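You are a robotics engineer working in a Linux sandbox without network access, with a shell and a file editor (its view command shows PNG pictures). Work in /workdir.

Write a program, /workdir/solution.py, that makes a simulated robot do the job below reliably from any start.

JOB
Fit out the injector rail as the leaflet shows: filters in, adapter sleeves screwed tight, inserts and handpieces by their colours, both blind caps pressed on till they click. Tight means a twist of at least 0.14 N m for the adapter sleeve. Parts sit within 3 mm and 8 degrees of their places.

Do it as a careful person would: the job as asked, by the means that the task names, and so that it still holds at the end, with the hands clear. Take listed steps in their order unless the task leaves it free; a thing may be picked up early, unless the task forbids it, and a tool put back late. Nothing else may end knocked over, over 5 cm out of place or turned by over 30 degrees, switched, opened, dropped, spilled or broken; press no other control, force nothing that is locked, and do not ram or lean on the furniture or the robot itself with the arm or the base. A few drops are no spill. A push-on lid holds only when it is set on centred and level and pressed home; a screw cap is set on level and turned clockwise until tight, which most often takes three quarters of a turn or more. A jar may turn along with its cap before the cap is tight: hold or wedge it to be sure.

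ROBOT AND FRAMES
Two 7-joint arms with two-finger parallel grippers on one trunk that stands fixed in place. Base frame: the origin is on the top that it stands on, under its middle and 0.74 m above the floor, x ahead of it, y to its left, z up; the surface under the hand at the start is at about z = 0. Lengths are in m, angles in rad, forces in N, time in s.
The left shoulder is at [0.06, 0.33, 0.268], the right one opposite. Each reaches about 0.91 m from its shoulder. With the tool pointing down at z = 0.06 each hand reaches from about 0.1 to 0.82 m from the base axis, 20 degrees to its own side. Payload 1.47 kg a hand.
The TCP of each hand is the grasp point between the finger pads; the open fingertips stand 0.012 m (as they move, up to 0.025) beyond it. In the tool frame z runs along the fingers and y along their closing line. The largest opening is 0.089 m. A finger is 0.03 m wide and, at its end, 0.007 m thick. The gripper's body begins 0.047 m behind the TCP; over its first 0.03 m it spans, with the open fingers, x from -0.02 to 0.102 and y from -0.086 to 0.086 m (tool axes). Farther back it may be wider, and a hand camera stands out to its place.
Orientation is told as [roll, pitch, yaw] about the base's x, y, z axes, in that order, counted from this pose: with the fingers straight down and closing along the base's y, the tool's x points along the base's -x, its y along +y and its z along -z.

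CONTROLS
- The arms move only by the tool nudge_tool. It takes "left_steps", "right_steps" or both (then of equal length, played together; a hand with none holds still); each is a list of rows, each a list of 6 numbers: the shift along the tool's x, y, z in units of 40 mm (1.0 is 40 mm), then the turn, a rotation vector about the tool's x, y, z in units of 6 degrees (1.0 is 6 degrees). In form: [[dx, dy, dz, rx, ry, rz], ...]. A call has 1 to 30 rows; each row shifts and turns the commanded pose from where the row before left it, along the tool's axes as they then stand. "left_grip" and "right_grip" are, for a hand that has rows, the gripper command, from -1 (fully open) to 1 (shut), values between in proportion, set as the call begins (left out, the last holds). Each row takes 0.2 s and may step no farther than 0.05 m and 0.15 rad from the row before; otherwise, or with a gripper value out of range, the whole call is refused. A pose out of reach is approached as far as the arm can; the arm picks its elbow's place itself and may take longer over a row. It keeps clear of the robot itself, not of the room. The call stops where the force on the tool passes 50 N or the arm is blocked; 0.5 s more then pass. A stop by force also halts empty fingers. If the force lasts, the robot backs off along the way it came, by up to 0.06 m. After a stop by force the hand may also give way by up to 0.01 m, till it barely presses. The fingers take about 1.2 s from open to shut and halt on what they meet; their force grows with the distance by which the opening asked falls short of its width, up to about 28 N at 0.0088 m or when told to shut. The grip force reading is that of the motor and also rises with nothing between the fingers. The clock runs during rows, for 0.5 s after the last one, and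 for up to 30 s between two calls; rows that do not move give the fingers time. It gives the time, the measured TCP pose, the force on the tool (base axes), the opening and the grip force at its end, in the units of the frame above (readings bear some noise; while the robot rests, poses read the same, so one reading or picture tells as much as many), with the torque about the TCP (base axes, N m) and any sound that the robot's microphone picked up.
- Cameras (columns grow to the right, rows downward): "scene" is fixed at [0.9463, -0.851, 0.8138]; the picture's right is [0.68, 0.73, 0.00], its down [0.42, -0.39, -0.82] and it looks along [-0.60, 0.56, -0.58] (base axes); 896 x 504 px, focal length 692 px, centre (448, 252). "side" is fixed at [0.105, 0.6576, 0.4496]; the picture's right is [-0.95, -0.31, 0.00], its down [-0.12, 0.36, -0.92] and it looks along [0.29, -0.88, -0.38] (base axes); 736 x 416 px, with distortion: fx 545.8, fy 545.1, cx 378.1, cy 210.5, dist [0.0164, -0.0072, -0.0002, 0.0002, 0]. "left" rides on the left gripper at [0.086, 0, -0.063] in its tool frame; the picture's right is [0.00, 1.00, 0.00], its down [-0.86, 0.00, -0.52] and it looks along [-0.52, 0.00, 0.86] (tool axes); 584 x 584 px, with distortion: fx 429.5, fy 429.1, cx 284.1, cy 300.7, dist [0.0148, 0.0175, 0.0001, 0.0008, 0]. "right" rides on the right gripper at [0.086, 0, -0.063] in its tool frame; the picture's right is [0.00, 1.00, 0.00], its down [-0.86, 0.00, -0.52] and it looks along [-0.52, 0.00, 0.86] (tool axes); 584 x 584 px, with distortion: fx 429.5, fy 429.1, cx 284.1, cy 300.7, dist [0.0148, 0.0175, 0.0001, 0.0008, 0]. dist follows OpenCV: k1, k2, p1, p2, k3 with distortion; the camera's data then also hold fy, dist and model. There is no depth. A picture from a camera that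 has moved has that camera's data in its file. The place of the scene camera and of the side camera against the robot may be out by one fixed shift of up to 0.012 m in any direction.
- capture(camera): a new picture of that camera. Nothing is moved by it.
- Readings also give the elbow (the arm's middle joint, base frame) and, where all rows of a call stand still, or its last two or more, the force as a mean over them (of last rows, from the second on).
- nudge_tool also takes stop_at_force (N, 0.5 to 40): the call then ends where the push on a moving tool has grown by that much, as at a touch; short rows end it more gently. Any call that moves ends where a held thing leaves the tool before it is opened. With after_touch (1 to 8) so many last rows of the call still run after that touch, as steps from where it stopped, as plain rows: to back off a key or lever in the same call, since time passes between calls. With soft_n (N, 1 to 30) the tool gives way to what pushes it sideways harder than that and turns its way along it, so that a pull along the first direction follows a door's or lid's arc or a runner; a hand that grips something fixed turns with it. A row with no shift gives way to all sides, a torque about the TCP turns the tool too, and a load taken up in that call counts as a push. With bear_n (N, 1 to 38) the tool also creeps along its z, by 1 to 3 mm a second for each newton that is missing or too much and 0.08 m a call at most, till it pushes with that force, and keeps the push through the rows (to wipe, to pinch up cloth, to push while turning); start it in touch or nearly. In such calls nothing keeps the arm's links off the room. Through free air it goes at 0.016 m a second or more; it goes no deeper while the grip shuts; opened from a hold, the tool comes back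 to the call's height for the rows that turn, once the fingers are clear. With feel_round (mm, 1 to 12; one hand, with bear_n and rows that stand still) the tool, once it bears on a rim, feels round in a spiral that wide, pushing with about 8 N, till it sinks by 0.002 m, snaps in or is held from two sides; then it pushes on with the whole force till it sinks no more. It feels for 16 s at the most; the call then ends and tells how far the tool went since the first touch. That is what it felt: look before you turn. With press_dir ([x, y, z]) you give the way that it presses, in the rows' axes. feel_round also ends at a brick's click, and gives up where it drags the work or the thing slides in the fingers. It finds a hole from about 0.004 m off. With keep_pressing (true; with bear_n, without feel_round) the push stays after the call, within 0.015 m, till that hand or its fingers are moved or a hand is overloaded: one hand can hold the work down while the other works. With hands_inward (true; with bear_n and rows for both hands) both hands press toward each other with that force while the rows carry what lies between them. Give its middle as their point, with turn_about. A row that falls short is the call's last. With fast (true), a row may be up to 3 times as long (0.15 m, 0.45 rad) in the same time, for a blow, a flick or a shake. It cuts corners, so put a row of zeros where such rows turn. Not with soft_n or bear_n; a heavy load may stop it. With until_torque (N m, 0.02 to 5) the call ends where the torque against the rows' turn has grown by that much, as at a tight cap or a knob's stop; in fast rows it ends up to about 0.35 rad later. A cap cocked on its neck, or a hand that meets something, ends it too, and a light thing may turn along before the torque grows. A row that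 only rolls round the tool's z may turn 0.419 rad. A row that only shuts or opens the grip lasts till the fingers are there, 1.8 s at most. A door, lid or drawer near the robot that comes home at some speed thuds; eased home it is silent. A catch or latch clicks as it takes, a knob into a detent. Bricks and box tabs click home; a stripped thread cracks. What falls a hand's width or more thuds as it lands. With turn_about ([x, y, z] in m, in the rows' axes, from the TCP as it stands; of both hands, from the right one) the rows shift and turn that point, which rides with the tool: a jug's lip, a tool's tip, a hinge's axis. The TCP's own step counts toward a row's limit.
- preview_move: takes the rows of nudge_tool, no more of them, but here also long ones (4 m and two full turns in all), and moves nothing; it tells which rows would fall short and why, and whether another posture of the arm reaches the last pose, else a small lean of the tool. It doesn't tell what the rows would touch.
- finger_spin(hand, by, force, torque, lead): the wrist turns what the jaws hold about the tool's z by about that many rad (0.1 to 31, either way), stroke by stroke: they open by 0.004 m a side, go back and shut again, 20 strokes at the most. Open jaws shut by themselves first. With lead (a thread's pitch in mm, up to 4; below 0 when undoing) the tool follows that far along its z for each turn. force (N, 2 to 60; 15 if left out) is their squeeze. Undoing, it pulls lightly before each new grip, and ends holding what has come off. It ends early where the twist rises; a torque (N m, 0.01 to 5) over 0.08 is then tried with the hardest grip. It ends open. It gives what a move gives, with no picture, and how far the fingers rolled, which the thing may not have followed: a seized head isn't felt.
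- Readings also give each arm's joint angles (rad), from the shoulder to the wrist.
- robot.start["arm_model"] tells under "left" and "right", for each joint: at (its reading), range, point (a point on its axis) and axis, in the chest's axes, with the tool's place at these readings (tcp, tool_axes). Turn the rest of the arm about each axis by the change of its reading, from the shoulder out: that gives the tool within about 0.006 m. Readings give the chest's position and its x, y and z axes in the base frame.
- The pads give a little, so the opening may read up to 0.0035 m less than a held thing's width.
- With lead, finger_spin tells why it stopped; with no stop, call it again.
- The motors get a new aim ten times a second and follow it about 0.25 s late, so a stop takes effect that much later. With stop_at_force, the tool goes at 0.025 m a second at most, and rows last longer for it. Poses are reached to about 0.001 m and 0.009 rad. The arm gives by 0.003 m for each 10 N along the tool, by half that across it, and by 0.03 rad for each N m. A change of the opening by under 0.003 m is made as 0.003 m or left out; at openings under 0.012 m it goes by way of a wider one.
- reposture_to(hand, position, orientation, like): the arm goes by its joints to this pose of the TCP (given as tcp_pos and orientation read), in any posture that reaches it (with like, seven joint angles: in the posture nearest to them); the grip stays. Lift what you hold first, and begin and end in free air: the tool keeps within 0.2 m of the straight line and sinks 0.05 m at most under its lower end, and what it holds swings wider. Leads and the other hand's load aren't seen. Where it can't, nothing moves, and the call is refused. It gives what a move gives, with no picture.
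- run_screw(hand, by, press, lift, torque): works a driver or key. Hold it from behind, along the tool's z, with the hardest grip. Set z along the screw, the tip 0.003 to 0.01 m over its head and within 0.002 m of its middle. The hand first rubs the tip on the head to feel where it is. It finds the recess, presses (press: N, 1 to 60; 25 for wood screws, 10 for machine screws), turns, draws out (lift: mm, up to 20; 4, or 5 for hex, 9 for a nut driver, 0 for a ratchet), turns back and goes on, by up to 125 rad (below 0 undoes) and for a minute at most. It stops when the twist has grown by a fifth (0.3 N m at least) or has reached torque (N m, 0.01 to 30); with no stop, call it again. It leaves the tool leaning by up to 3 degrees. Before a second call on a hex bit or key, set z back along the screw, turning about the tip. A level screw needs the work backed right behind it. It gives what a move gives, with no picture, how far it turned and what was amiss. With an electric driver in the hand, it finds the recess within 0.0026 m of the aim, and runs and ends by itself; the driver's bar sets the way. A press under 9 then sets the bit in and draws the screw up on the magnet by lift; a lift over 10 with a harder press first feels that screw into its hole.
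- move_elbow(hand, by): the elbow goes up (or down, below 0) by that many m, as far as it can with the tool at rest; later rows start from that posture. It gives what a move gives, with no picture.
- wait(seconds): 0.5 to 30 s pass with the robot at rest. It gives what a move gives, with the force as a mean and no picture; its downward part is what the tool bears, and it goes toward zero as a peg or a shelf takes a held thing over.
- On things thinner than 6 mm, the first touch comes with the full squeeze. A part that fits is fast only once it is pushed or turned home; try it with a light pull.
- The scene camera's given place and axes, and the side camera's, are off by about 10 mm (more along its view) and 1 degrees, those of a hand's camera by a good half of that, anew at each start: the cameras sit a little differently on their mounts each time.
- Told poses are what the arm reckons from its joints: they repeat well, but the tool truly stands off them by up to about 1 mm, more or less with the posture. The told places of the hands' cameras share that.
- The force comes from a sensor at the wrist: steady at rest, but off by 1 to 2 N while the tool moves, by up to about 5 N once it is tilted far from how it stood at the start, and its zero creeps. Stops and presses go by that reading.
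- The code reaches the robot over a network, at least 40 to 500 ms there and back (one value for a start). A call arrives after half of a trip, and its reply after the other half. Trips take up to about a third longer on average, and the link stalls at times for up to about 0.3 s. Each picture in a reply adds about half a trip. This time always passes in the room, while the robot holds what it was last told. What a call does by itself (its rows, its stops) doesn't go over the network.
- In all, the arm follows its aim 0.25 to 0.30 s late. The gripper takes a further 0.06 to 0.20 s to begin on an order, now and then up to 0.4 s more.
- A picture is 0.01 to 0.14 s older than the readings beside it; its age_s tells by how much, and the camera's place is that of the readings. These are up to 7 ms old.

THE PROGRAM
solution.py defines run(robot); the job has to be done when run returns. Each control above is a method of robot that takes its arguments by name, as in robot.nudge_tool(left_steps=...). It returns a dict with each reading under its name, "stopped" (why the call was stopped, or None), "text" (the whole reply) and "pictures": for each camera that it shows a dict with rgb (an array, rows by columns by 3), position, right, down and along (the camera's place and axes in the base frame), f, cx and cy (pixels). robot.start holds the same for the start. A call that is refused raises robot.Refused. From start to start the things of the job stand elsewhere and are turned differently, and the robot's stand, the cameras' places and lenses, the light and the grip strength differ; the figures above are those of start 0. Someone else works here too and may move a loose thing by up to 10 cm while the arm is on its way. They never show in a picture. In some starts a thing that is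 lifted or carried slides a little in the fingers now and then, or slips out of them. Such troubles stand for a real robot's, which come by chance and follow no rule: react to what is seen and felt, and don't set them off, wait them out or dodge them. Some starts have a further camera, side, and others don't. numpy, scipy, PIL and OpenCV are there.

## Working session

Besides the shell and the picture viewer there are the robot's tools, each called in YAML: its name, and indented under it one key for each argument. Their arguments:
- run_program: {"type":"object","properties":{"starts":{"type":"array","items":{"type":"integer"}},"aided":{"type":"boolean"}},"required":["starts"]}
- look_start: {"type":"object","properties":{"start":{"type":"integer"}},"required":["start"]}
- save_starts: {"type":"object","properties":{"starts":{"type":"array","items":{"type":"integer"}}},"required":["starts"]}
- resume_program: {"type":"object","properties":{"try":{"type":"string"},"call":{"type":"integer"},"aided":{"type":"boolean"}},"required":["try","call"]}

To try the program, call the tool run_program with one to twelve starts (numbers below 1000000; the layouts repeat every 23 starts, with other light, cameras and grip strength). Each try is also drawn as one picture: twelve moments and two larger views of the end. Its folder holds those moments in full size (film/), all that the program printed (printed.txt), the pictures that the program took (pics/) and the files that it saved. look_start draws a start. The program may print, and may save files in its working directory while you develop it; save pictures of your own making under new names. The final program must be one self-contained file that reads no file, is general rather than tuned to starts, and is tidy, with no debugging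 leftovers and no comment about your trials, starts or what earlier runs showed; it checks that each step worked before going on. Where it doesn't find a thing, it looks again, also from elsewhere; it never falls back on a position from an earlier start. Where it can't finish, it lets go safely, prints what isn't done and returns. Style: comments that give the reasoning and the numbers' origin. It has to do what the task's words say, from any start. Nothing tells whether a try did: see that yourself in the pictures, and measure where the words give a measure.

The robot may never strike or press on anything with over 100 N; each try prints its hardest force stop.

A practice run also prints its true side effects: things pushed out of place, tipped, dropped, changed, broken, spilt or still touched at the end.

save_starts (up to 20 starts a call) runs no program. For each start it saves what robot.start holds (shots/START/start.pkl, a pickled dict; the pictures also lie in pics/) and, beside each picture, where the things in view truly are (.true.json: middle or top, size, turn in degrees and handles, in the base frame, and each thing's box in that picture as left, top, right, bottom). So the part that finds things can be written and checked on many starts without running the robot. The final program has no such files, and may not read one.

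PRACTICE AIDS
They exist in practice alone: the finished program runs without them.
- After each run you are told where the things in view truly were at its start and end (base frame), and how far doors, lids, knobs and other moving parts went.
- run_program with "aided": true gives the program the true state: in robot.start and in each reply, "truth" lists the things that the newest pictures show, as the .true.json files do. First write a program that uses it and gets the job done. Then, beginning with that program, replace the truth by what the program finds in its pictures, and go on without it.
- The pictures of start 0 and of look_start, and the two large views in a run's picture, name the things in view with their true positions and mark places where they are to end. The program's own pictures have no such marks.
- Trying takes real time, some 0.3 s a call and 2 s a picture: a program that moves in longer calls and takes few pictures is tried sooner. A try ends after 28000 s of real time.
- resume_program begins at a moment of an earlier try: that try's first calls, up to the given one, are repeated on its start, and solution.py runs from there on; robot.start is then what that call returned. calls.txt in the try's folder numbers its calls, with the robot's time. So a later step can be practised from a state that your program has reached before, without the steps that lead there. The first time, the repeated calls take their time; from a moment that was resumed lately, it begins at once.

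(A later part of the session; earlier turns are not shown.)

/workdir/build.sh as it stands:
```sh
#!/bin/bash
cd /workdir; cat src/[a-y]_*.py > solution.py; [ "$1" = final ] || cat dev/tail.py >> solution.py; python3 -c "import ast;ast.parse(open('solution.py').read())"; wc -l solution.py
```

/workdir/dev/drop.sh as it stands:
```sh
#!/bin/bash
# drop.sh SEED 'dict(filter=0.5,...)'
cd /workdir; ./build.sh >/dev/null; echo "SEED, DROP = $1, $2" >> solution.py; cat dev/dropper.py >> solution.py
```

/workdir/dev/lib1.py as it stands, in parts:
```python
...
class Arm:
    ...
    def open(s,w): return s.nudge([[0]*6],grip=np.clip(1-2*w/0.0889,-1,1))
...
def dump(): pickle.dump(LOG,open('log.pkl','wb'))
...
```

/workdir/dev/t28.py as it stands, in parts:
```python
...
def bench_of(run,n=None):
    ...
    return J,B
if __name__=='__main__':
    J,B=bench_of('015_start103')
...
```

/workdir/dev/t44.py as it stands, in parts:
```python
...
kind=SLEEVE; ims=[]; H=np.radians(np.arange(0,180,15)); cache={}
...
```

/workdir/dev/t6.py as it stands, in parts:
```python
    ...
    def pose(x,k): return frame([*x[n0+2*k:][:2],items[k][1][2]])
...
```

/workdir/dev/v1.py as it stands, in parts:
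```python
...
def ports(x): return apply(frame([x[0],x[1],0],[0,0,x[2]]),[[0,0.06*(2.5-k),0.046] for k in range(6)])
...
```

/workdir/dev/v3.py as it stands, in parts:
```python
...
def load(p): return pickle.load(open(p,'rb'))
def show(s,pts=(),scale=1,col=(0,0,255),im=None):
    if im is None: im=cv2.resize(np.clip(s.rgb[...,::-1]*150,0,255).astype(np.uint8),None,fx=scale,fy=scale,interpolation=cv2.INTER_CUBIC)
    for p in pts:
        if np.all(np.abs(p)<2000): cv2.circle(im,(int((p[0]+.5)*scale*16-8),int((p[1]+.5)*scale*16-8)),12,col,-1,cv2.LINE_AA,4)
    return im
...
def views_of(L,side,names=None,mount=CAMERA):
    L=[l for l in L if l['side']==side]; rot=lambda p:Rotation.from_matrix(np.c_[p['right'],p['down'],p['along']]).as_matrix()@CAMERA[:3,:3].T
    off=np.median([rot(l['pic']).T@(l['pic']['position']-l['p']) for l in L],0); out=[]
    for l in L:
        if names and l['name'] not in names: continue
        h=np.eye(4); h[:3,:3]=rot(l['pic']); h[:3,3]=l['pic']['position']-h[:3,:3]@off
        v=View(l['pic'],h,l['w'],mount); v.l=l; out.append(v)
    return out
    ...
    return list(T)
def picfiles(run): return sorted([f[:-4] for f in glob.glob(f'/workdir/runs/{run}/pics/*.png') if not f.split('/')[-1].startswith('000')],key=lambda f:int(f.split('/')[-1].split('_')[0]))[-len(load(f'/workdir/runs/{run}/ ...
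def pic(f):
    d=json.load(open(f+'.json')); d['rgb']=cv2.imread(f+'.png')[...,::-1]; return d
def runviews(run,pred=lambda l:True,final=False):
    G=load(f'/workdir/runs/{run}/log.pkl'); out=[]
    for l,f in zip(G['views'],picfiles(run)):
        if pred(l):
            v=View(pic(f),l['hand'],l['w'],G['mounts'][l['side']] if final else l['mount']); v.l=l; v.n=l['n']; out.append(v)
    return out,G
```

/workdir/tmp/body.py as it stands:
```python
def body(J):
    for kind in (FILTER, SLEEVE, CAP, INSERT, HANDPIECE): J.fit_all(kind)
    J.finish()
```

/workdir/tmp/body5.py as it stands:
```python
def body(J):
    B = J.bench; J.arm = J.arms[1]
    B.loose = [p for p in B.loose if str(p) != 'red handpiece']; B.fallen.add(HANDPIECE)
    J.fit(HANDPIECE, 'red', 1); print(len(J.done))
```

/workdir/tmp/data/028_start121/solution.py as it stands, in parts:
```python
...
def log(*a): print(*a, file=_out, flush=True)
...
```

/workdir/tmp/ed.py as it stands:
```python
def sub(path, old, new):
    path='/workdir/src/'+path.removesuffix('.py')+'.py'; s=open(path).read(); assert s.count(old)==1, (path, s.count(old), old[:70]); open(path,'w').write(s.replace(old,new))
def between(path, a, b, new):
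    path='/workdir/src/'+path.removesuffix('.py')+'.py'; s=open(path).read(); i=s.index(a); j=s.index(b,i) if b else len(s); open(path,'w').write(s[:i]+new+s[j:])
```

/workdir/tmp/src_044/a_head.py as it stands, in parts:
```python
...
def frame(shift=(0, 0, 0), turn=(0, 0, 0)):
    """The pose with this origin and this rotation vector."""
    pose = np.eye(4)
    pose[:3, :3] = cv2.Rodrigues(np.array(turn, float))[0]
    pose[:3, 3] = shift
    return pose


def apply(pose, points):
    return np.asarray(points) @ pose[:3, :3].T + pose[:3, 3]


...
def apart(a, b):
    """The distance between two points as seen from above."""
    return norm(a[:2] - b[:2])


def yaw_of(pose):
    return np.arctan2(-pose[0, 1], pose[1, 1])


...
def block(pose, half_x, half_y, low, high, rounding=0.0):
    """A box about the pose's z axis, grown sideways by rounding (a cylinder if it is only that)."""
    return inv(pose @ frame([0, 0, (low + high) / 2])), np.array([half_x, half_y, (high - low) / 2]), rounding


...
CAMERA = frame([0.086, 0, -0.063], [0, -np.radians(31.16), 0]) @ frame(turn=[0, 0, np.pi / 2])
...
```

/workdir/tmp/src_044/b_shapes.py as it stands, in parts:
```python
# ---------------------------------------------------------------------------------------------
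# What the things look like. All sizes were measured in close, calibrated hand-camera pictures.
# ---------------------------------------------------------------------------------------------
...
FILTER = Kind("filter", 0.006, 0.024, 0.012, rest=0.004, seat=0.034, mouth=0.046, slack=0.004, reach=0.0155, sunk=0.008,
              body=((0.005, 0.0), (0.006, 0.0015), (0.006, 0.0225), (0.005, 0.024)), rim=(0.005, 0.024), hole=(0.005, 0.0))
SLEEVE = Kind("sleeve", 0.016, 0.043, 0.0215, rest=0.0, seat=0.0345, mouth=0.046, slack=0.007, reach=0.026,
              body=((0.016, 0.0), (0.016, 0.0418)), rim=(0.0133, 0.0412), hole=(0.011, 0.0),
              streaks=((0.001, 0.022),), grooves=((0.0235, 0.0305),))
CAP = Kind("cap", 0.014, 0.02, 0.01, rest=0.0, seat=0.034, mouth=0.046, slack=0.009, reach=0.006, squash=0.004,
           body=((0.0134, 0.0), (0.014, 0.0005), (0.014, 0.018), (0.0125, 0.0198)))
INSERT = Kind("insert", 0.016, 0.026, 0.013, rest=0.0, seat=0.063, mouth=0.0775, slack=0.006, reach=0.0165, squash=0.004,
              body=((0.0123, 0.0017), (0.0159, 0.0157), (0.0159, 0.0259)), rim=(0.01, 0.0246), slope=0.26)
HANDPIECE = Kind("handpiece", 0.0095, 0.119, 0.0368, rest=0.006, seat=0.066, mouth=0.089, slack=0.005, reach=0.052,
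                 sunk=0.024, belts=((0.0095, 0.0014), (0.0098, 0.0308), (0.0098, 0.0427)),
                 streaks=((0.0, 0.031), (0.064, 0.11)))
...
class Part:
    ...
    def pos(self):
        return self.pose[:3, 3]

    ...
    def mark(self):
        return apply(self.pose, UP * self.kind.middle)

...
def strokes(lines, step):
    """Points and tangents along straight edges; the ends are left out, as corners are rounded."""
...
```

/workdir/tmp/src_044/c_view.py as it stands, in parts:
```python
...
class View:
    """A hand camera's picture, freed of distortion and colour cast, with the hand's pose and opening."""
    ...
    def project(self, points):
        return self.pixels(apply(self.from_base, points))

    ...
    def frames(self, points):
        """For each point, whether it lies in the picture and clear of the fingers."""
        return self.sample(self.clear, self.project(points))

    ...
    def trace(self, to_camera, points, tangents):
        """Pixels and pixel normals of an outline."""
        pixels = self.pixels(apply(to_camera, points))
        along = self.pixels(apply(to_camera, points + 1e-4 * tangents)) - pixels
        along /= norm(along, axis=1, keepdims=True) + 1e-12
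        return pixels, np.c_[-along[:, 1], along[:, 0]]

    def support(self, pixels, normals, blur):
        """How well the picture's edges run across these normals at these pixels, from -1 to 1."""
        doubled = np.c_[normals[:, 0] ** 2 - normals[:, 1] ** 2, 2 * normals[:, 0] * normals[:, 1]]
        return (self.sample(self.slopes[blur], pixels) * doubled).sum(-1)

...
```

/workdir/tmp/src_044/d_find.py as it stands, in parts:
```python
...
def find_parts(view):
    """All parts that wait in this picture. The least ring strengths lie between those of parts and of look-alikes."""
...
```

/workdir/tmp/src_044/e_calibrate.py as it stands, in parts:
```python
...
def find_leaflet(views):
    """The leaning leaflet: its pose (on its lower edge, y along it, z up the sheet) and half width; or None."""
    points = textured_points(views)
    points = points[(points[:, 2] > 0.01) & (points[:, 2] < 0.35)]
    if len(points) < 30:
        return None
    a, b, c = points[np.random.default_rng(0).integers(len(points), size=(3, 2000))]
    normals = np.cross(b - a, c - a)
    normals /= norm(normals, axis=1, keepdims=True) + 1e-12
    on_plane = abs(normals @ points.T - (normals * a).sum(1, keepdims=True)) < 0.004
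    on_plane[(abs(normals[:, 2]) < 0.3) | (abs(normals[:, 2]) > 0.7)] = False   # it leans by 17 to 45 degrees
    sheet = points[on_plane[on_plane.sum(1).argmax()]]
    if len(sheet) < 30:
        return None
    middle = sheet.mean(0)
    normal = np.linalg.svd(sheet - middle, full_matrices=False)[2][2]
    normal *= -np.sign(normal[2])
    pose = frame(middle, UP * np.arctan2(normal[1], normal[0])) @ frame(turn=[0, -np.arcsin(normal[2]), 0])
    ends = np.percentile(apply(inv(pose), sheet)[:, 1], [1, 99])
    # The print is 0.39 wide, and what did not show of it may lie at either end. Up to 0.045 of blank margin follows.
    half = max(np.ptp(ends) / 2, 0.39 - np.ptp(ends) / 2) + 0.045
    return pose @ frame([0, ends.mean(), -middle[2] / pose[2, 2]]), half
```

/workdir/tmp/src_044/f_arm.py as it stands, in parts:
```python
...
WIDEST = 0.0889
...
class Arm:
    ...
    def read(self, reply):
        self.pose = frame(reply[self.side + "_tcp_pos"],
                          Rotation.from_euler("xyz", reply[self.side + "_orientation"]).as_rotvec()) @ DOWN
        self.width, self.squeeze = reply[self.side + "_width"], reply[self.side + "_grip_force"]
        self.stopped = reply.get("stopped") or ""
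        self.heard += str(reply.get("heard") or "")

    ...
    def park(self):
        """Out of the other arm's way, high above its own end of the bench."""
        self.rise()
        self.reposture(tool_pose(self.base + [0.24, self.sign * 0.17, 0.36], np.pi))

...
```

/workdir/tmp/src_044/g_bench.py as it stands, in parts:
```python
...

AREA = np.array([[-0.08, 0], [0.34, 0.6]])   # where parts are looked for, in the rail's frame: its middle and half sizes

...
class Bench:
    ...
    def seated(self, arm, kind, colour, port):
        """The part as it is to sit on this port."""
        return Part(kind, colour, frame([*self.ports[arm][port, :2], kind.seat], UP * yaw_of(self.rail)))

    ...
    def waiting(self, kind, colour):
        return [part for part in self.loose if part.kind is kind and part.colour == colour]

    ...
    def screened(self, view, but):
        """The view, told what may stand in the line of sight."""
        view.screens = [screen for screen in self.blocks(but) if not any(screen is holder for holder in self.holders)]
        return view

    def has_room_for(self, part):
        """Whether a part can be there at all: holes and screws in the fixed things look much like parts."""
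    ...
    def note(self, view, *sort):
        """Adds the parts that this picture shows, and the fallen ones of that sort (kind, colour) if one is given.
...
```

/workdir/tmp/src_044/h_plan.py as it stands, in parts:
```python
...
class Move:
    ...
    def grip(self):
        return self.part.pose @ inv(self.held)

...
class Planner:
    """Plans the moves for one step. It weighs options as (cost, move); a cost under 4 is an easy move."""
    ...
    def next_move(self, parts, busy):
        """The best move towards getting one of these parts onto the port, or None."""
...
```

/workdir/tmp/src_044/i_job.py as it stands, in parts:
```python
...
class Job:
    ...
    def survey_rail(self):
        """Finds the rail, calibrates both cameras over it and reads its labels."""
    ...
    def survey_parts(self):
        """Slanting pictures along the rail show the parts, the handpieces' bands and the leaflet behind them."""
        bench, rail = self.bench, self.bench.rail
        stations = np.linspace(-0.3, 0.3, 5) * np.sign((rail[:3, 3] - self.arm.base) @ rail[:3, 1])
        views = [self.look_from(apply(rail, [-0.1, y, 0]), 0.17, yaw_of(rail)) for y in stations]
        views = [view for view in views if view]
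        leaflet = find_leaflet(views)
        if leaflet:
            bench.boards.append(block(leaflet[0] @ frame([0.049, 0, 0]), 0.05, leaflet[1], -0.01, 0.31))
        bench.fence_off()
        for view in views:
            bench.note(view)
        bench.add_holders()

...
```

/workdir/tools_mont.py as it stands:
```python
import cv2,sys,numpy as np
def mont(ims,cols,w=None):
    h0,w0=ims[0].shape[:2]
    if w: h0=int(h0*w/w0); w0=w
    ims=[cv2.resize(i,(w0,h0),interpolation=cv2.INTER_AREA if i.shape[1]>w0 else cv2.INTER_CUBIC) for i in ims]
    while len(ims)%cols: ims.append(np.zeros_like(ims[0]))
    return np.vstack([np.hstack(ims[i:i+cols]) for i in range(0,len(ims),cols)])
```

```bash
cd /workdir/dev && grep -n "def pic\b\|def picfiles\|def pic(" -A3 v3.py | cut -c1-200; cat > replay.py <<'E'
"""Rebuilds the survey of a run that has no log, from its pictures."""
from t28 import *
import pickle
class Fake:
    class Refused(Exception): pass
    def __init__(s,run):
        s.start=load(f'/workdir/shots/{int(run.split("start")[1])%23}/start.pkl'); s.r={k:v for k,v in s.start.items() if k!='pictures'}
        s.files=[f for f in picfiles(run)]
    def capture(s,camera):
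        f=s.files.pop(0); assert camera in f,(camera,f); return {'pictures':{camera:pic(f)}}
    def reposture_to(s,hand,position,orientation,like):
        s.r[hand+'_tcp_pos']=position; s.r[hand+'_orientation']=orientation; return s.r
    def nudge_tool(s,**k):
        for h in ('left','right'):
            if h+'_grip' in k: s.r[h+'_width']=(1-k[h+'_grip'])*WIDEST/2
        return s.r
def replay(run,n):
    J=Job(Fake(run)); B=J.bench
    for a in J.arms[::-1]: a.park()
    J.survey_rail(); J.survey_parts()
    middle=list(enumerate(J.colours,start=1))
    J.steps=[(k,"",p) for k in (FILTER,SLEEVE) for p,_ in middle]+[(CAP,"",0),(CAP,"",5)]+[(k,c,p) for k in (INSERT,HANDPIECE) for p,c in middle]
    for k,c,p in J.steps[:n]:
        if B.waiting(k,c): B.loose.remove(B.waiting(k,c)[0])
        B.fitted.append(B.seated(J.arms[0],k,c,p))
    P=lambda ps:[(p.kind.name,p.colour,p.pose.copy(),p.score) for p in ps]
    snap=dict(loose=P(B.loose),fitted=P(B.fitted),holders=B.holders,boards=B.boards,clearings=B.clearings,ports={a.side:p.copy() for a,p in B.ports.items()})
    pickle.dump(dict(views=[],snaps={n:snap},rail=B.rail,mounts={a.side:a.mount for a in J.arms},offsets={a.side:np.median(a.offsets,0) for a in J.arms}),open(f'/workdir/runs/{run}/log.pkl','wb'))
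def view_of(run,num,width=WIDEST):
    G=load(f'/workdir/runs/{run}/log.pkl'); f=[f for f in picfiles(run) if f'/{num:03d}_' in f][0]; side='left' if 'left' in f else 'right'; p=pic(f)
    turn=Rotation.from_matrix(np.c_[p["right"],p["down"],p["along"]]@CAMERA[:3,:3].T)
    v=View(p,frame(p['position']-turn.apply(G['offsets'][side]),turn.as_rotvec()),width,G['mounts'][side]); v.n=num; return v
if __name__=='__main__': replay(sys.argv[1],int(sys.argv[2]))
E
python3 replay.py 044_start136 16 && cat > t89.py <<'E'
from replay import *
run='044_start136'; J,B=bench_of(run,16); T=np.array([0.516,-0.319,0.009]); ims=[]
into,half,_=B.boards[0]; P=inv(into); print('board ends',apply(P,[[-half[0],-half[1],-half[2]+0.01],[-half[0],half[1],-half[2]+0.01]]),half)
for n in (542,546,548,550,553,555,557,559,561,563,565,568,571,575,577,580):
    v=view_of(run,n)
    if not v.frames(T[None])[0]: continue
    ps=[p for p in find_parts(v) if p.colour=='green' and p.kind is HANDPIECE]
    qs=[p for p in find_parts(B.screened(v,B.loose)) if p.colour=='green' and p.kind is HANDPIECE]
    print(n,v.pos.round(2),[(p.mark.round(3),round(p.score,2),round(np.degrees(p.heading)),B.has_room_for(p)) for p in ps],len(qs))
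    e=apply(P,np.linspace([-half[0],-half[1],-half[2]+0.01],[-half[0],half[1],-half[2]+0.01],60)); e2=apply(P,np.linspace([-half[0],-half[1],-half[2]+0.01],[-half[0],-half[1],half[2]],40))
    if apart(v.pos,T)<0.33: ims.append(show(v,v.project(np.vstack([e,e2]))))
cv2.imwrite('/workdir/tmp/m0.png',np.hstack(ims[:3]))
E
python3 t89.py
```

```text
29:def picfiles(run): return sorted([f[:-4] for f in glob.glob(f'/workdir/runs/{run}/pics/*.png') if not f.split('/')[-1].startswith('000')],key=lambda f:int(f.split('/')[-1].split('_')[0]))[-len(load
30:def pic(f):
31-    d=json.load(open(f+'.json')); d['rgb']=cv2.imread(f+'.png')[...,::-1]; return d
32-def runviews(run,pred=lambda l:True,final=False):
33-    G=load(f'/workdir/runs/{run}/log.pkl'); out=[]Traceback (most recent call last):
  File "/workdir/dev/replay.py", line 33, in <module>
    if __name__=='__main__': replay(sys.argv[1],int(sys.argv[2]))
                             ~~~~~~^^^^^^^^^^^^^^^^^^^^^^^^^^^^^^
  File "/workdir/dev/replay.py", line 18, in replay
    J=Job(Fake(run)); B=J.bench
          ~~~~^^^^^
  File "/workdir/dev/replay.py", line 8, in __init__
    s.files=[f for f in picfiles(run)]
                        ~~~~~~~~^^^^^
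  File "/workdir/dev/v3.py", line 29, in picfiles
    def picfiles(run): return sorted([f[:-4] for f in glob.glob(f'/workdir/runs/{run}/pics/*.png') if not f.split('/')[-1].startswith('000')],key=lambda f:int(f.split('/')[-1].split('_')[0]))[-len(load(f'/workdir/runs/{run}/log.pkl')['views']):]
                                                                                                                                                                                                     ~~~~^^^^^^^^^^^^^^^^^^^^^^^^^^^^^^^^
  File "/workdir/dev/v3.py", line 6, in load
    def load(p): return pickle.load(open(p,'rb'))
                                    ~~~~^^^^^^^^
FileNotFoundError: [Errno 2] No such file or directory: '/workdir/runs/044_start136/log.pkl'
python3.13: can't open file '/workdir/dev/t89.py': [Errno 2] No such file or directory
```

View /workdir/tmp/m0.png

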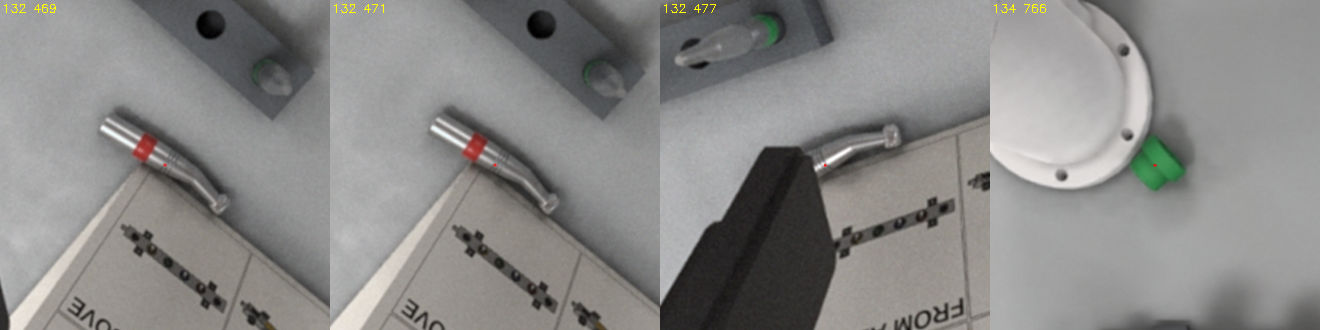

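```bash
cd /workdir/dev && sed -i 's|^import pickle$|import pickle\ndef picfiles(run): return sorted(f[:-4] for f in glob.glob(f"/workdir/runs/{run}/pics/*.png") if "/000_" not in f)|' replay.py; python3 replay.py 044_start136 16; cat > t89.py <<'E'
from replay import *
run='044_start136'; J,B=bench_of(run,16); T=np.array([0.516,-0.319,0.009]); ims=[]
into,half,_=B.boards[0]; P=inv(into); print('board ends',apply(P,[[-half[0],-half[1],-half[2]+0.01],[-half[0],half[1],-half[2]+0.01]]),half)
for n in (542,546,548,550,553,555,557,559,561,563,565,568,571,575,577,580):
    v=view_of(run,n)
    if not v.frames(T[None])[0]: continue
    ps=[p for p in find_parts(v) if p.colour=='green' and p.kind is HANDPIECE]
    qs=[p for p in find_parts(B.screened(v,B.loose)) if p.colour=='green' and p.kind is HANDPIECE]
    print(n,v.pos.round(2),[(p.mark.round(3),round(p.score,2),round(np.degrees(p.heading)),B.has_room_for(p)) for p in ps],len(qs))
    e=apply(P,np.linspace([-half[0],-half[1],-half[2]+0.01],[-half[0],half[1],-half[2]+0.01],60)); e2=apply(P,np.linspace([-half[0],-half[1],-half[2]+0.01],[-half[0],-half[1],half[2]],40))
    if apart(v.pos,T)<0.33: ims.append(show(v,v.project(np.vstack([e,e2]))))
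cv2.imwrite('/workdir/tmp/m0.png',np.hstack(ims[:3]))
E
python3 t89.py
```

```text
board ends [[ 0.4671 -0.3134  0.0005]
 [ 0.417   0.1654  0.0005]] [0.05   0.2407 0.16  ]
542 [ 0.11 -0.25  0.43] [(array([ 0.532, -0.332,  0.01 ]), 0.76, 141, np.False_)] 1
548 [ 0.38 -0.34  0.42] [(array([ 0.533, -0.334,  0.006]), 0.79, 141, np.False_)] 1
550 [ 0.38 -0.4   0.42] [(array([ 0.532, -0.334,  0.01 ]), 0.77, 142, np.False_)] 1
553 [ 0.38 -0.14  0.42] [(array([ 0.531, -0.334,  0.01 ]), 0.61, 141, np.False_)] 1
555 [ 0.18 -0.4   0.42] [(array([ 0.531, -0.334,  0.01 ]), 0.87, 142, np.False_)] 1
557 [ 0.18 -0.14  0.42] [] 0
559 [ 0.38 -0.62  0.42] [] 0
```

View /workdir/tmp/m0.png

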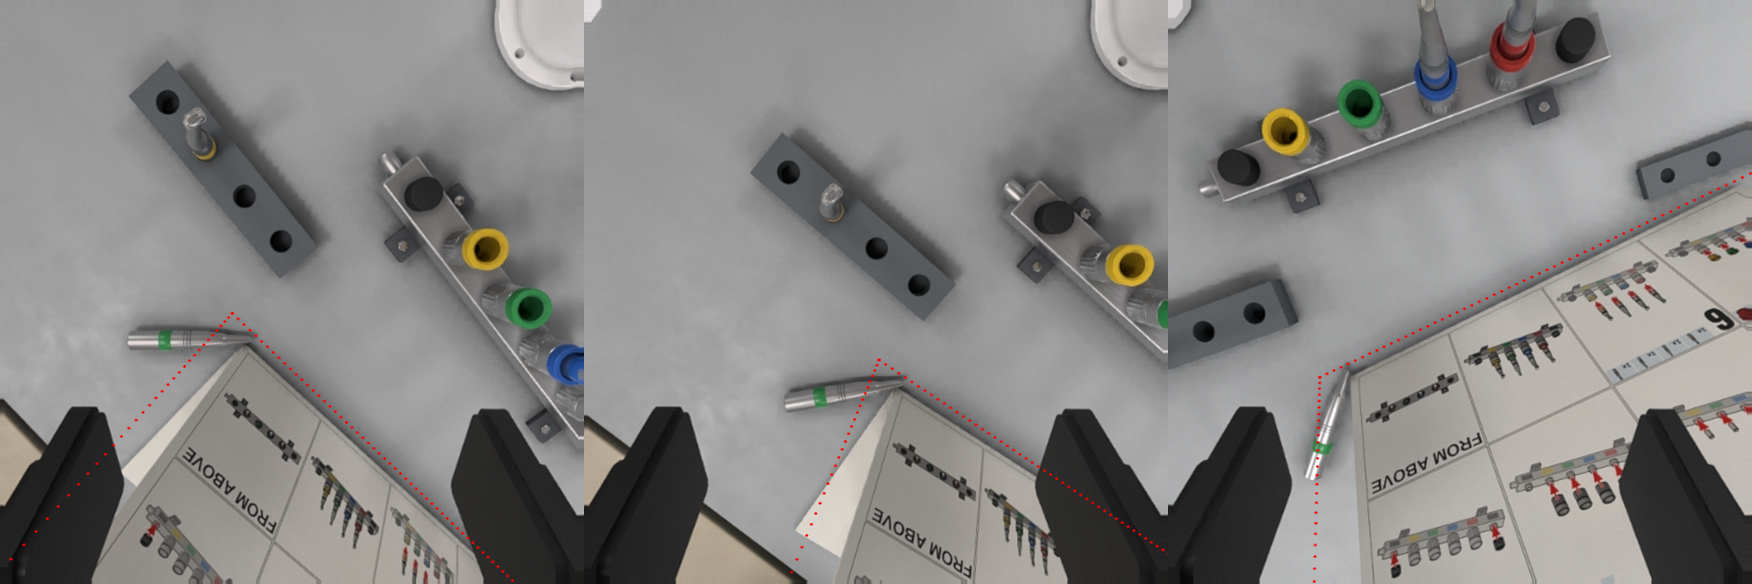

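```bash
cd /workdir/dev && python3 - <<'E'
import json,glob
seen=set()
for s in range(23):
    for f in glob.glob(f'/workdir/shots/{s}/pics/*.true.json'):
        d=json.load(open(f)); d=d if isinstance(d,list) else d.get('things',d)
        for t in d:
            n=t.get('name')
            if (n,s==22) not in seen and not any(k in n for k in ('filter','insert','handpiece','sleeve','cap','tooth')): seen.add((n,s==22)); print(s,{k:v for k,v in t.items() if k!='box'})
E
cat > t90.py <<'E'
from t28 import *
import matplotlib; matplotlib.use('Agg')
E
cat > t90.py <<'E'
from t28 import *
runs=[r.split('/')[-2] for r in sorted(glob.glob('/workdir/runs/03[017]_*/log.pkl'))][::2]+['037_start206']
rows=[]
for run in runs:
    V,G=runviews(run,lambda l:'survey_parts' in l['who'])
    pose,half=find_leaflet(V); ys=np.arange(-0.3,0.3,0.001); prof=[]
    for y in ys:
        p,t=strokes([[(0,y,0.0),(0,y,0.25)]],0.005); s=[]
        for v in V:
            m=v.frames(apply(pose,p))
            s+=list(v.support(*v.trace(v.from_base@pose,p,t),1.5)[m])
        prof.append(np.mean(s) if len(s)>10 else 0)
    prof=np.array(prof); pk=[i for i in range(3,len(ys)-3) if prof[i]>0.2 and prof[i]==prof[i-3:i+4].max()]
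    print(run,round(half,3),' '.join(f'{ys[i]:.3f}:{prof[i]:.2f}' for i in pk if abs(ys[i])>0.15 or prof[i]>0.5))
E
python3 t90.py
```

```text
031_start160 0.247 -0.220:0.42 -0.212:0.54 -0.111:0.67 -0.011:0.66 0.090:0.63 0.190:0.57 0.199:0.43
037_start132 0.263 -0.236:0.42 -0.227:0.41 -0.127:0.62 -0.026:0.61 0.075:0.63 0.175:0.47 0.185:0.32
037_start134 0.241 -0.211:0.44 -0.202:0.38 -0.101:0.56 -0.001:0.58 0.100:0.60 0.201:0.44 0.210:0.23
037_start206 0.263 -0.241:0.39 -0.232:0.47 -0.131:0.63 -0.031:0.61 0.070:0.61 0.171:0.44 0.180:0.47
```

```bash
cd /workdir/tmp && python3 - <<'E'
from ed import *
between('e_calibrate','    ends = np.percentile(apply(inv(pose), sheet)',None,'''    # The sheet is 0.42 wide and ruled into four columns. Its edges and those lines tell where its middle is.
    points, tangents = strokes([[(0, y, 0), (0, y, 0.25)] for y in (-0.21, *np.linspace(-0.201, 0.201, 5), 0.21)], 0.005)

    def support(guess):
        return sum(view.support(*view.trace(view.from_base @ guess, points, tangents), 1.5) @ view.frames(apply(guess, points))
                   for view in views)

    return max((pose @ frame([0, y, -middle[2] / pose[2, 2]]) for y in np.arange(-0.18, 0.18, 0.001)), key=support)
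''')
sub('e_calibrate','''"""The leaning leaflet: its pose (on its lower edge, y along it, z up the sheet) and half width; or None."""''','''"""The leaning leaflet's pose (in the middle of its lower edge, y along that, z up the sheet); or None."""''')
sub('i_job','''        if leaflet:
            bench.boards.append(block(leaflet[0] @ frame([0.049, 0, 0]), 0.05, leaflet[1], -0.01, 0.31))
''','''        if leaflet is not None:
            # Where the hand's body passes, an edge could reach 0.015 in between its points, so that much is added.
            slab = leaflet @ frame([0.049, 0, 0])
            bench.boards += [block(slab, 0.05, 0.213, -0.01, 0.06), block(slab, 0.05, 0.228, 0.06, 0.31)]
''')
sub('g_bench','AREA = np.array([[-0.08, 0], [0.34, 0.6]])','AREA = np.array([[-0.02, 0], [0.4, 0.6]])')
E
cd ../dev; awk 'length>130' ../src/*.py; head -5 v3.py | cut -c1-200; grep -n "def surveyed" -A14 t17.py | cut -c1-200; cat t63.py | cut -c1-220
```

```text
import sys,glob,json; sys.path.insert(0,'/workdir')
for f in sorted(glob.glob('/workdir/src/[a-y]_*.py')): exec(compile(open(f).read(),f,'exec'))
import pickle,time
from tools_mont import mont
np.set_printoptions(precision=4, suppress=True, linewidth=170)
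5:def surveyed(run):
6-    s=int(run.split('start')[1]); r=R(); r.start=load(f'/workdir/shots/{s%23}/start.pkl'); J=Job(r); B=J.bench
7-    V,G=runviews(run,lambda l:'survey_parts' in l['who']); B.rail=G['rail']; B.ports={a:apply(B.rail,PORTS) for a in J.arms}
8-    leaflet=find_leaflet(V); B.boards = [block(leaflet[0] @ frame([0.047, 0, 0]), 0.05, leaflet[1], -0.01, 0.31)]
9-    for v in V: B.note(v)
10-    B.add_holders(); return J,B
11-middle=list(enumerate(['red','blue','green','yellow'],1))
12-steps = [(FILTER, "", port) for port, _ in middle] + [(SLEEVE, "", port) for port, _ in middle]+[(CAP, "", 0), (CAP, "", 5)]+[(kind, colour, port) for kind in (INSERT, HANDPIECE) for port, colour i
13-if __name__=='__main__':
14-  for run in sys.argv[1:]:
15-    t0=time.time(); J,B=surveyed(run); print(run,len(B.loose),f'{time.time()-t0:.0f}s',sorted(f'{p}{"~"*int(p.lying)}{p.score:.1f}' for p in B.loose if p.score<0.6 or p.lying))
16-    out=[]
17-    for kind,col,port in steps:
18-        parts=B.waiting(kind,col); t0=time.time(); m=J.planner.next_move(parts,port,J.arm)
19-        if not m: out.append(f'{col}{kind.name} NONE({len(parts)})'); continue
# offline planner over all layouts (truth places); optional random shoves
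from t28 import *
def play(s,rng=None):
    J,B=bench_of('022_start137' if s==22 else '022_start108',0)
    B.fence_off(); R=B.rail; caps=[p for p in B.loose if p.kind is CAP]; B.loose=[]
    for name,c in truth(s):
        kind=FILTER if 'filter' in name else SLEEVE if 'sleeve' in name else INSERT if 'insert' in name else HANDPIECE if 'handp' in name else None
        if kind is None: continue
        col=next((k for k in HUES if name.startswith(k)),'')
        pos=np.array([c[0],c[1],kind.rest])
        if kind is HANDPIECE and col!='green': pos+=R[:3,0]*0.003
        B.loose.append(Part(kind,col,frame(pos,UP*yaw_of(R))))
    B.clearings={c for c in B.clearings if all(apart(np.array(c),p.pos)>0.05 for p in B.loose)}
    mid=list(enumerate(['red','blue','green','yellow'],1))
    steps=[(k,'',p) for k in (FILTER,SLEEVE) for p,_ in mid]+[(CAP,'',0),(CAP,'',5)]+[(k,c,p) for k in (INSERT,HANDPIECE) for p,c in mid]
    out=[]; arm=J.arms[0]
    for kind,col,port in steps:
        if kind is not CAP:
            P=Planner(J.arms,B,port); txt=''
            for _ in range(6):
                m=P.next_move(B.waiting(kind,col),arm)
                if m is None: txt+='NONE'; break
                if next(P.routes(m),None) is None: txt+='noroute,'; P.failed.append(m); continue
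                arm=m.arm; B.loose.remove(m.part); p=round(np.degrees(np.arcsin(m.grip[2,0])))
                if m.port is None: B.loose.append(m.target); P.detours+=1; txt+=f'shift{p},'; continue
                if abs(p)>20: txt+=f'p{p}'
                if kind is HANDPIECE and abs(np.sin((m.target.heading-yaw_of(R))/2))>0.01: txt+='TURNED'
                break
            if txt: out.append(f'{col[:1]}{kind.name[0]}:{txt}')
        B.fitted.append(B.seated(arm,kind,col,port))
    print(s,' '.join(out),flush=True)
if __name__=='__main__':
    for s in map(int,sys.argv[1:]): play(s)
```

```bash
cd /workdir/dev && cat > t90.py <<'E'
from t28 import *
from multiprocessing import Pool
runs={}
for r in sorted(glob.glob('/workdir/runs/0[23]*/log.pkl')):
    if os.path.getsize(r)>60000 and os.path.isdir(r[:-7]+'pics'): runs[r.split('start')[1]]=r.split('/')[-2]
def one(run):
    try: V,G=runviews(run,lambda l:'survey_parts' in l['who'])
    except Exception as e: return ''
    if not V: return ''
    t0=time.process_time(); pose=find_leaflet(V); t0=time.process_time()-t0
    if pose is None: return run+' NONE'
    out=[]
    for y in (-0.201,0,0.201):
        p,t=strokes([[(0,y,0.0),(0,y,0.25)]],0.005); s=[]
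        for v in V: s+=list(v.support(*v.trace(v.from_base@pose,p,t),1.5)[v.frames(apply(pose,p))])
        out.append(f'{np.mean(s):.2f}/{len(s)}')
    n=int(run.split('start')[1])
    return f'{n%23:02d} {n} {pose[:2,3].round(3)} {np.degrees(yaw_of(pose)):.0f} '+' '.join(out)+f' {t0:.1f}s'
if __name__=='__main__':
    print('\n'.join(sorted(filter(None,Pool(4).map(one,list(runs.values()))))))
E
sed -i '1a import os' t90.py; time python3 t90.py; python3 replay.py 044_start136 16; python3 t89.py | cut -c1-150 | head -4
```

```text
03 118 [ 0.464 -0.217] 1 0.46/51 0.55/109 0.43/134 0.6s
07 122 [ 0.46  -0.052] -1 0.47/113 0.60/108 0.45/88 0.7s
11 126 [ 0.474 -0.143] -5 0.47/42 0.60/131 0.42/84 0.7s
13 128 [ 0.428 -0.143] -2 0.43/59 0.60/158 0.42/123 0.7s
14 129 [ 0.477 -0.189] -4 0.41/59 0.53/92 0.43/110 0.6s
15 130 [ 0.449 -0.078] -4 0.42/117 0.59/117 0.45/91 0.7s
16 131 [ 0.422 -0.017] -2 0.46/137 0.60/131 0.46/65 0.7s
17 132 [ 0.488 -0.15 ] 0 0.39/39 0.61/122 0.47/88 0.6s
18 133 [ 0.441 -0.09 ] 4 0.42/95 0.60/122 0.48/99 0.7s
19 134 [ 0.468 -0.078] -7 0.37/101 0.58/102 0.45/74 0.6s
22 160 [ 0.396 -0.002] -43 0.55/41 0.67/67 0.57/83 0.6s
22 183 [ 0.395 -0.002] -43 0.34/34 0.49/74 0.31/75 0.5s
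22 206 [ 0.399 -0.003] -43 0.46/47 0.61/77 0.44/83 0.5s
board ends [[ 0.4642 -0.286   0.0005]
 [ 0.4199  0.1377  0.0005]] [0.05  0.213 0.035]
542 [ 0.11 -0.25  0.43] [(array([ 0.532, -0.332,  0.01 ]), 0.76, 141, np.True_)] 1
548 [ 0.38 -0.34  0.42] [(array([ 0.533, -0.334,  0.006]), 0.79, 141, np.True_)] 1
real	0m8.597s
user	0m14.426s
sys	0m2.313s
```

```bash
cd /workdir/dev && sed -i 's/>60000/>20000/; s#0\[23\]\*#0[123]*#' t90.py && python3 t90.py | awk '{print $1,$2,$(NF-3),$(NF-2),$(NF-1)}' | tr '\n' ';'; cat > t91.py <<'E'
from replay import *
import replay as RP
for s in (135,138,139,140,229):
    run=f'044_start{s}'
    try: replay(run,0)
    except Exception as e: print(s,repr(e)[:80]); continue
    J,B=bench_of(run,0); P=inv(B.boards[0][0])@frame([-0.049,0,-0.025]); V=[view_of(run,int(f.split('/')[-1][:3])) for f in picfiles(run)[9:15]]; out=[]
    for y in (-0.201,0,0.201):
        p,t=strokes([[(0,y,0.0),(0,y,0.25)]],0.005); q=[]
        for v in V: q+=list(v.support(*v.trace(v.from_base@P,p,t),1.5)[v.frames(apply(P,p))])
        out.append(f'{np.mean(q):.2f}')
    print(s,P[:2,3].round(3),out,len(B.loose))
J,B=bench_of('044_start136',16); B.loose=[p for p in B.loose if p.colour!='green']; B.note(view_of('044_start136',550))
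m=Planner(J.arms,B,3).next_move(B.waiting(HANDPIECE,'green'),J.arms[1]); print(m and (m.arm.side,m.hover,m.target.stance,np.degrees(np.arcsin(m.grip[2,:2])),m.target.mark))
E
python3 t91.py; cd ..; sed "s/red handpiece/green handpiece/; s/'red', 1/'green', 3/; s/J.arms\[1\]/J.arms[0]/" tmp/body5.py > tmp/body9.py; python3 dev/resume.py 044_start136 16 tmp/body9.py
```

```text
03 118 0.46/51 0.55/109 0.43/134;07 122 0.47/113 0.60/108 0.45/88;11 126 0.47/42 0.60/131 0.42/84;13 128 0.43/59 0.60/158 0.42/123;14 129 0.41/59 0.53/92 0.43/110;15 130 0.42/117 0.59/117 0.45/91;16 131 0.46/137 0.60/131 0.46/65;18 133 0.42/95 0.60/122 0.48/99;19 134 0.37/101 0.58/102 0.45/74;22 160 0.55/41 0.67/67 0.57/83;22 183 0.34/34 0.49/74 0.31/75;22 206 0.46/47 0.61/77 0.44/83;135 [ 0.456 -0.189] ['0.38', '0.51', '0.39'] 18
138 [ 0.471 -0.088] ['0.39', '0.55', '0.44'] 18
139 [ 0.476 -0.09 ] ['0.44', '0.59', '0.30'] 18
140 [ 0.461 -0.187] ['0.40', '0.56', '0.47'] 18
229 [ 0.398 -0.003] ['0.44', '0.59', '0.43'] 18
('right', 0.055, 0, array([-20.,  -0.]), array([ 0.3849, -0.219 ,  0.0095]))
call None
```

resume_program:
  try: "044_start136"
  call: 491

```text
start 136: the program ran to its end; ended at 1502 s after 95 calls; force stops 0; side effects: none; picture: runs/045_start136/film.png
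truly, at the start (base frame, m): ceramic filter middle [0.395, 0.201, 0.016], turned -90.0 degrees; red insert middle [0.369, -0.264, 0.013], turned -75.0 degrees; red-banded handpiece middle [0.382, -0.389, 0.063], turned -180.0 degrees; ceramic filter middle [0.395, 0.157, 0.016], turned -90.0 degrees; blue insert middle [0.309, -0.355, 0.013], turned -57.0 degrees; blue-banded handpiece middle [0.382, -0.493, 0.066], turned -180.0 degrees; ceramic filter middle [0.395, 0.113, 0.016], turned -90.0 degrees; green insert middle [0.303, -0.428, 0.013], turned -94.0 degrees; green-banded handpiece middle [0.385, -0.337, 0.066], turned -180.0 degrees; ceramic filter middle [0.395, 0.069, 0.016], turned -90.0 degrees; yellow insert middle [0.184, -0.34, 0.013], turned -79.0 degrees; yellow-banded handpiece middle [0.382, -0.441, 0.06], turned -180.0 degrees; adapter sleeve middle [0.37, 0.013, 0.022], turned -56.0 degrees; adapter sleeve middle [0.247, 0.146, 0.022], turned -101.0 degrees; adapter sleeve middle [0.24, 0.078, 0.022], turned -80.0 degrees; adapter sleeve middle [0.312, 0.219, 0.022], turned -73.0 degrees
truly, at the end (base frame, m): ceramic filter middle [0.265, -0.23, 0.046], turned -57.0 degrees; red insert middle [0.265, -0.05, 0.076], turned -75.0 degrees; red-banded handpiece middle [0.262, -0.05, 0.122], turned -180.0 degrees; ceramic filter middle [0.265, -0.171, 0.046], turned -90.0 degrees; blue insert middle [0.265, -0.11, 0.076], turned -35.0 degrees; blue-banded handpiece middle [0.262, -0.11, 0.125], turned -180.0 degrees; ceramic filter middle [0.265, -0.11, 0.046], turned -98.0 degrees; green insert middle [0.265, -0.17, 0.076], turned -27.0 degrees; green-banded handpiece middle [0.265, -0.171, 0.125], turned -106.0 degrees; yellow insert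 middle [0.265, -0.23, 0.076], turned -73.0 degrees; yellow-banded handpiece middle [0.382, -0.441, 0.06], turned -180.0 degrees; adapter sleeve middle [0.265, -0.11, 0.056], turned -57.0 degrees; adapter sleeve middle [0.265, -0.17, 0.056], turned -114.0 degrees; adapter sleeve middle [0.265, -0.05, 0.056], turned -78.0 degrees; adapter sleeve middle [0.265, -0.23, 0.056], turned -106.0 degrees; blind cap middle [0.265, 0.01, 0.044], turned -89.0 degrees
green handpiece: things have been moved
green handpiece: it does not lie as it seemed to from afar
17
```

```bash
cd /workdir && cp -r src tmp/src_046 && dev/drop.sh 11 'dict(filter=0.0,sleeve=0.0,cap=0.0,insert=0.15,handpiece=0.6)' && cat dev/dropper.py | cut -c1-200; df -h /workdir | tail -1
```

```text
# ---- practice only: lets go of parts in mid-carry, to exercise the recovery ----
_go, _attempt, _D = Arm.go, Job.attempt, dict(rng=None, move=None, seen=set())
def _attempt2(self, move):
    if _D['rng'] is None: _D['rng'] = np.random.default_rng([SEED, int(abs(self.arms[0].mount[0, 3]) * 1e7)])
    key = move.part.kind.name, move.port
    _D['move'] = move if move.port is not None and key not in _D['seen'] else None
    return _attempt(self, move)
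def _go2(self, *poses, **options):
    move = _D['move']
    if move and len(poses) > 10:
        _D['move'] = None; _D['seen'].add((move.part.kind.name, move.port))
        if _D['rng'].random() < DROP.get(move.part.kind.name, 0):
            k = int(_D['rng'].integers(1, len(poses) - 3)); _go(self, *poses[:k])
            self.move(*poses[k:k + 3], **{self.side + '_grip': 1 - 2 * (move.width + 0.006) / WIDEST})
            self.nudge([[0.0] * 6] * 3)
            log('DROP', move.part, k, self.pose[:3, 3]); print('DROP', move.part, 'call', self.robot.n)
            raise Setback('dropped')
    _go(self, *poses, **options)
Arm.go, Job.attempt = _go2, _attempt2
_fit3 = Job.fit
class _Enough(Exception): pass
def _fit4(self, *a):
    _D['until'] = self.arms[0].robot.n + 330
    try: _fit3(self, *a)
    except _Enough: print('GAVE UP', a[0].name, *a[1:]); self.steps = [s for s in self.steps if s[2] != a[2] or s in self.done]
_search = Job.search
def _search2(self, *a):
    if self.arms[0].robot.n > _D['until']: raise _Enough()
    return _search(self, *a)
def _fit_all(self, kind):
    for step in 2 * [step for step in self.steps if step[0] is kind]:
        if step not in self.steps: continue
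        below = [other for other in self.steps[:self.steps.index(step)] if other[2] == step[2]]
        if all(other in self.done for other in below) and len(self.bench.on_port(step[2])) == len(below):
            self.fit(*step)
Job.fit, Job.search, Job.fit_all = _fit4, _search2, _fit_all
/dev/vda        252G  4.9G   77G   6% /
```

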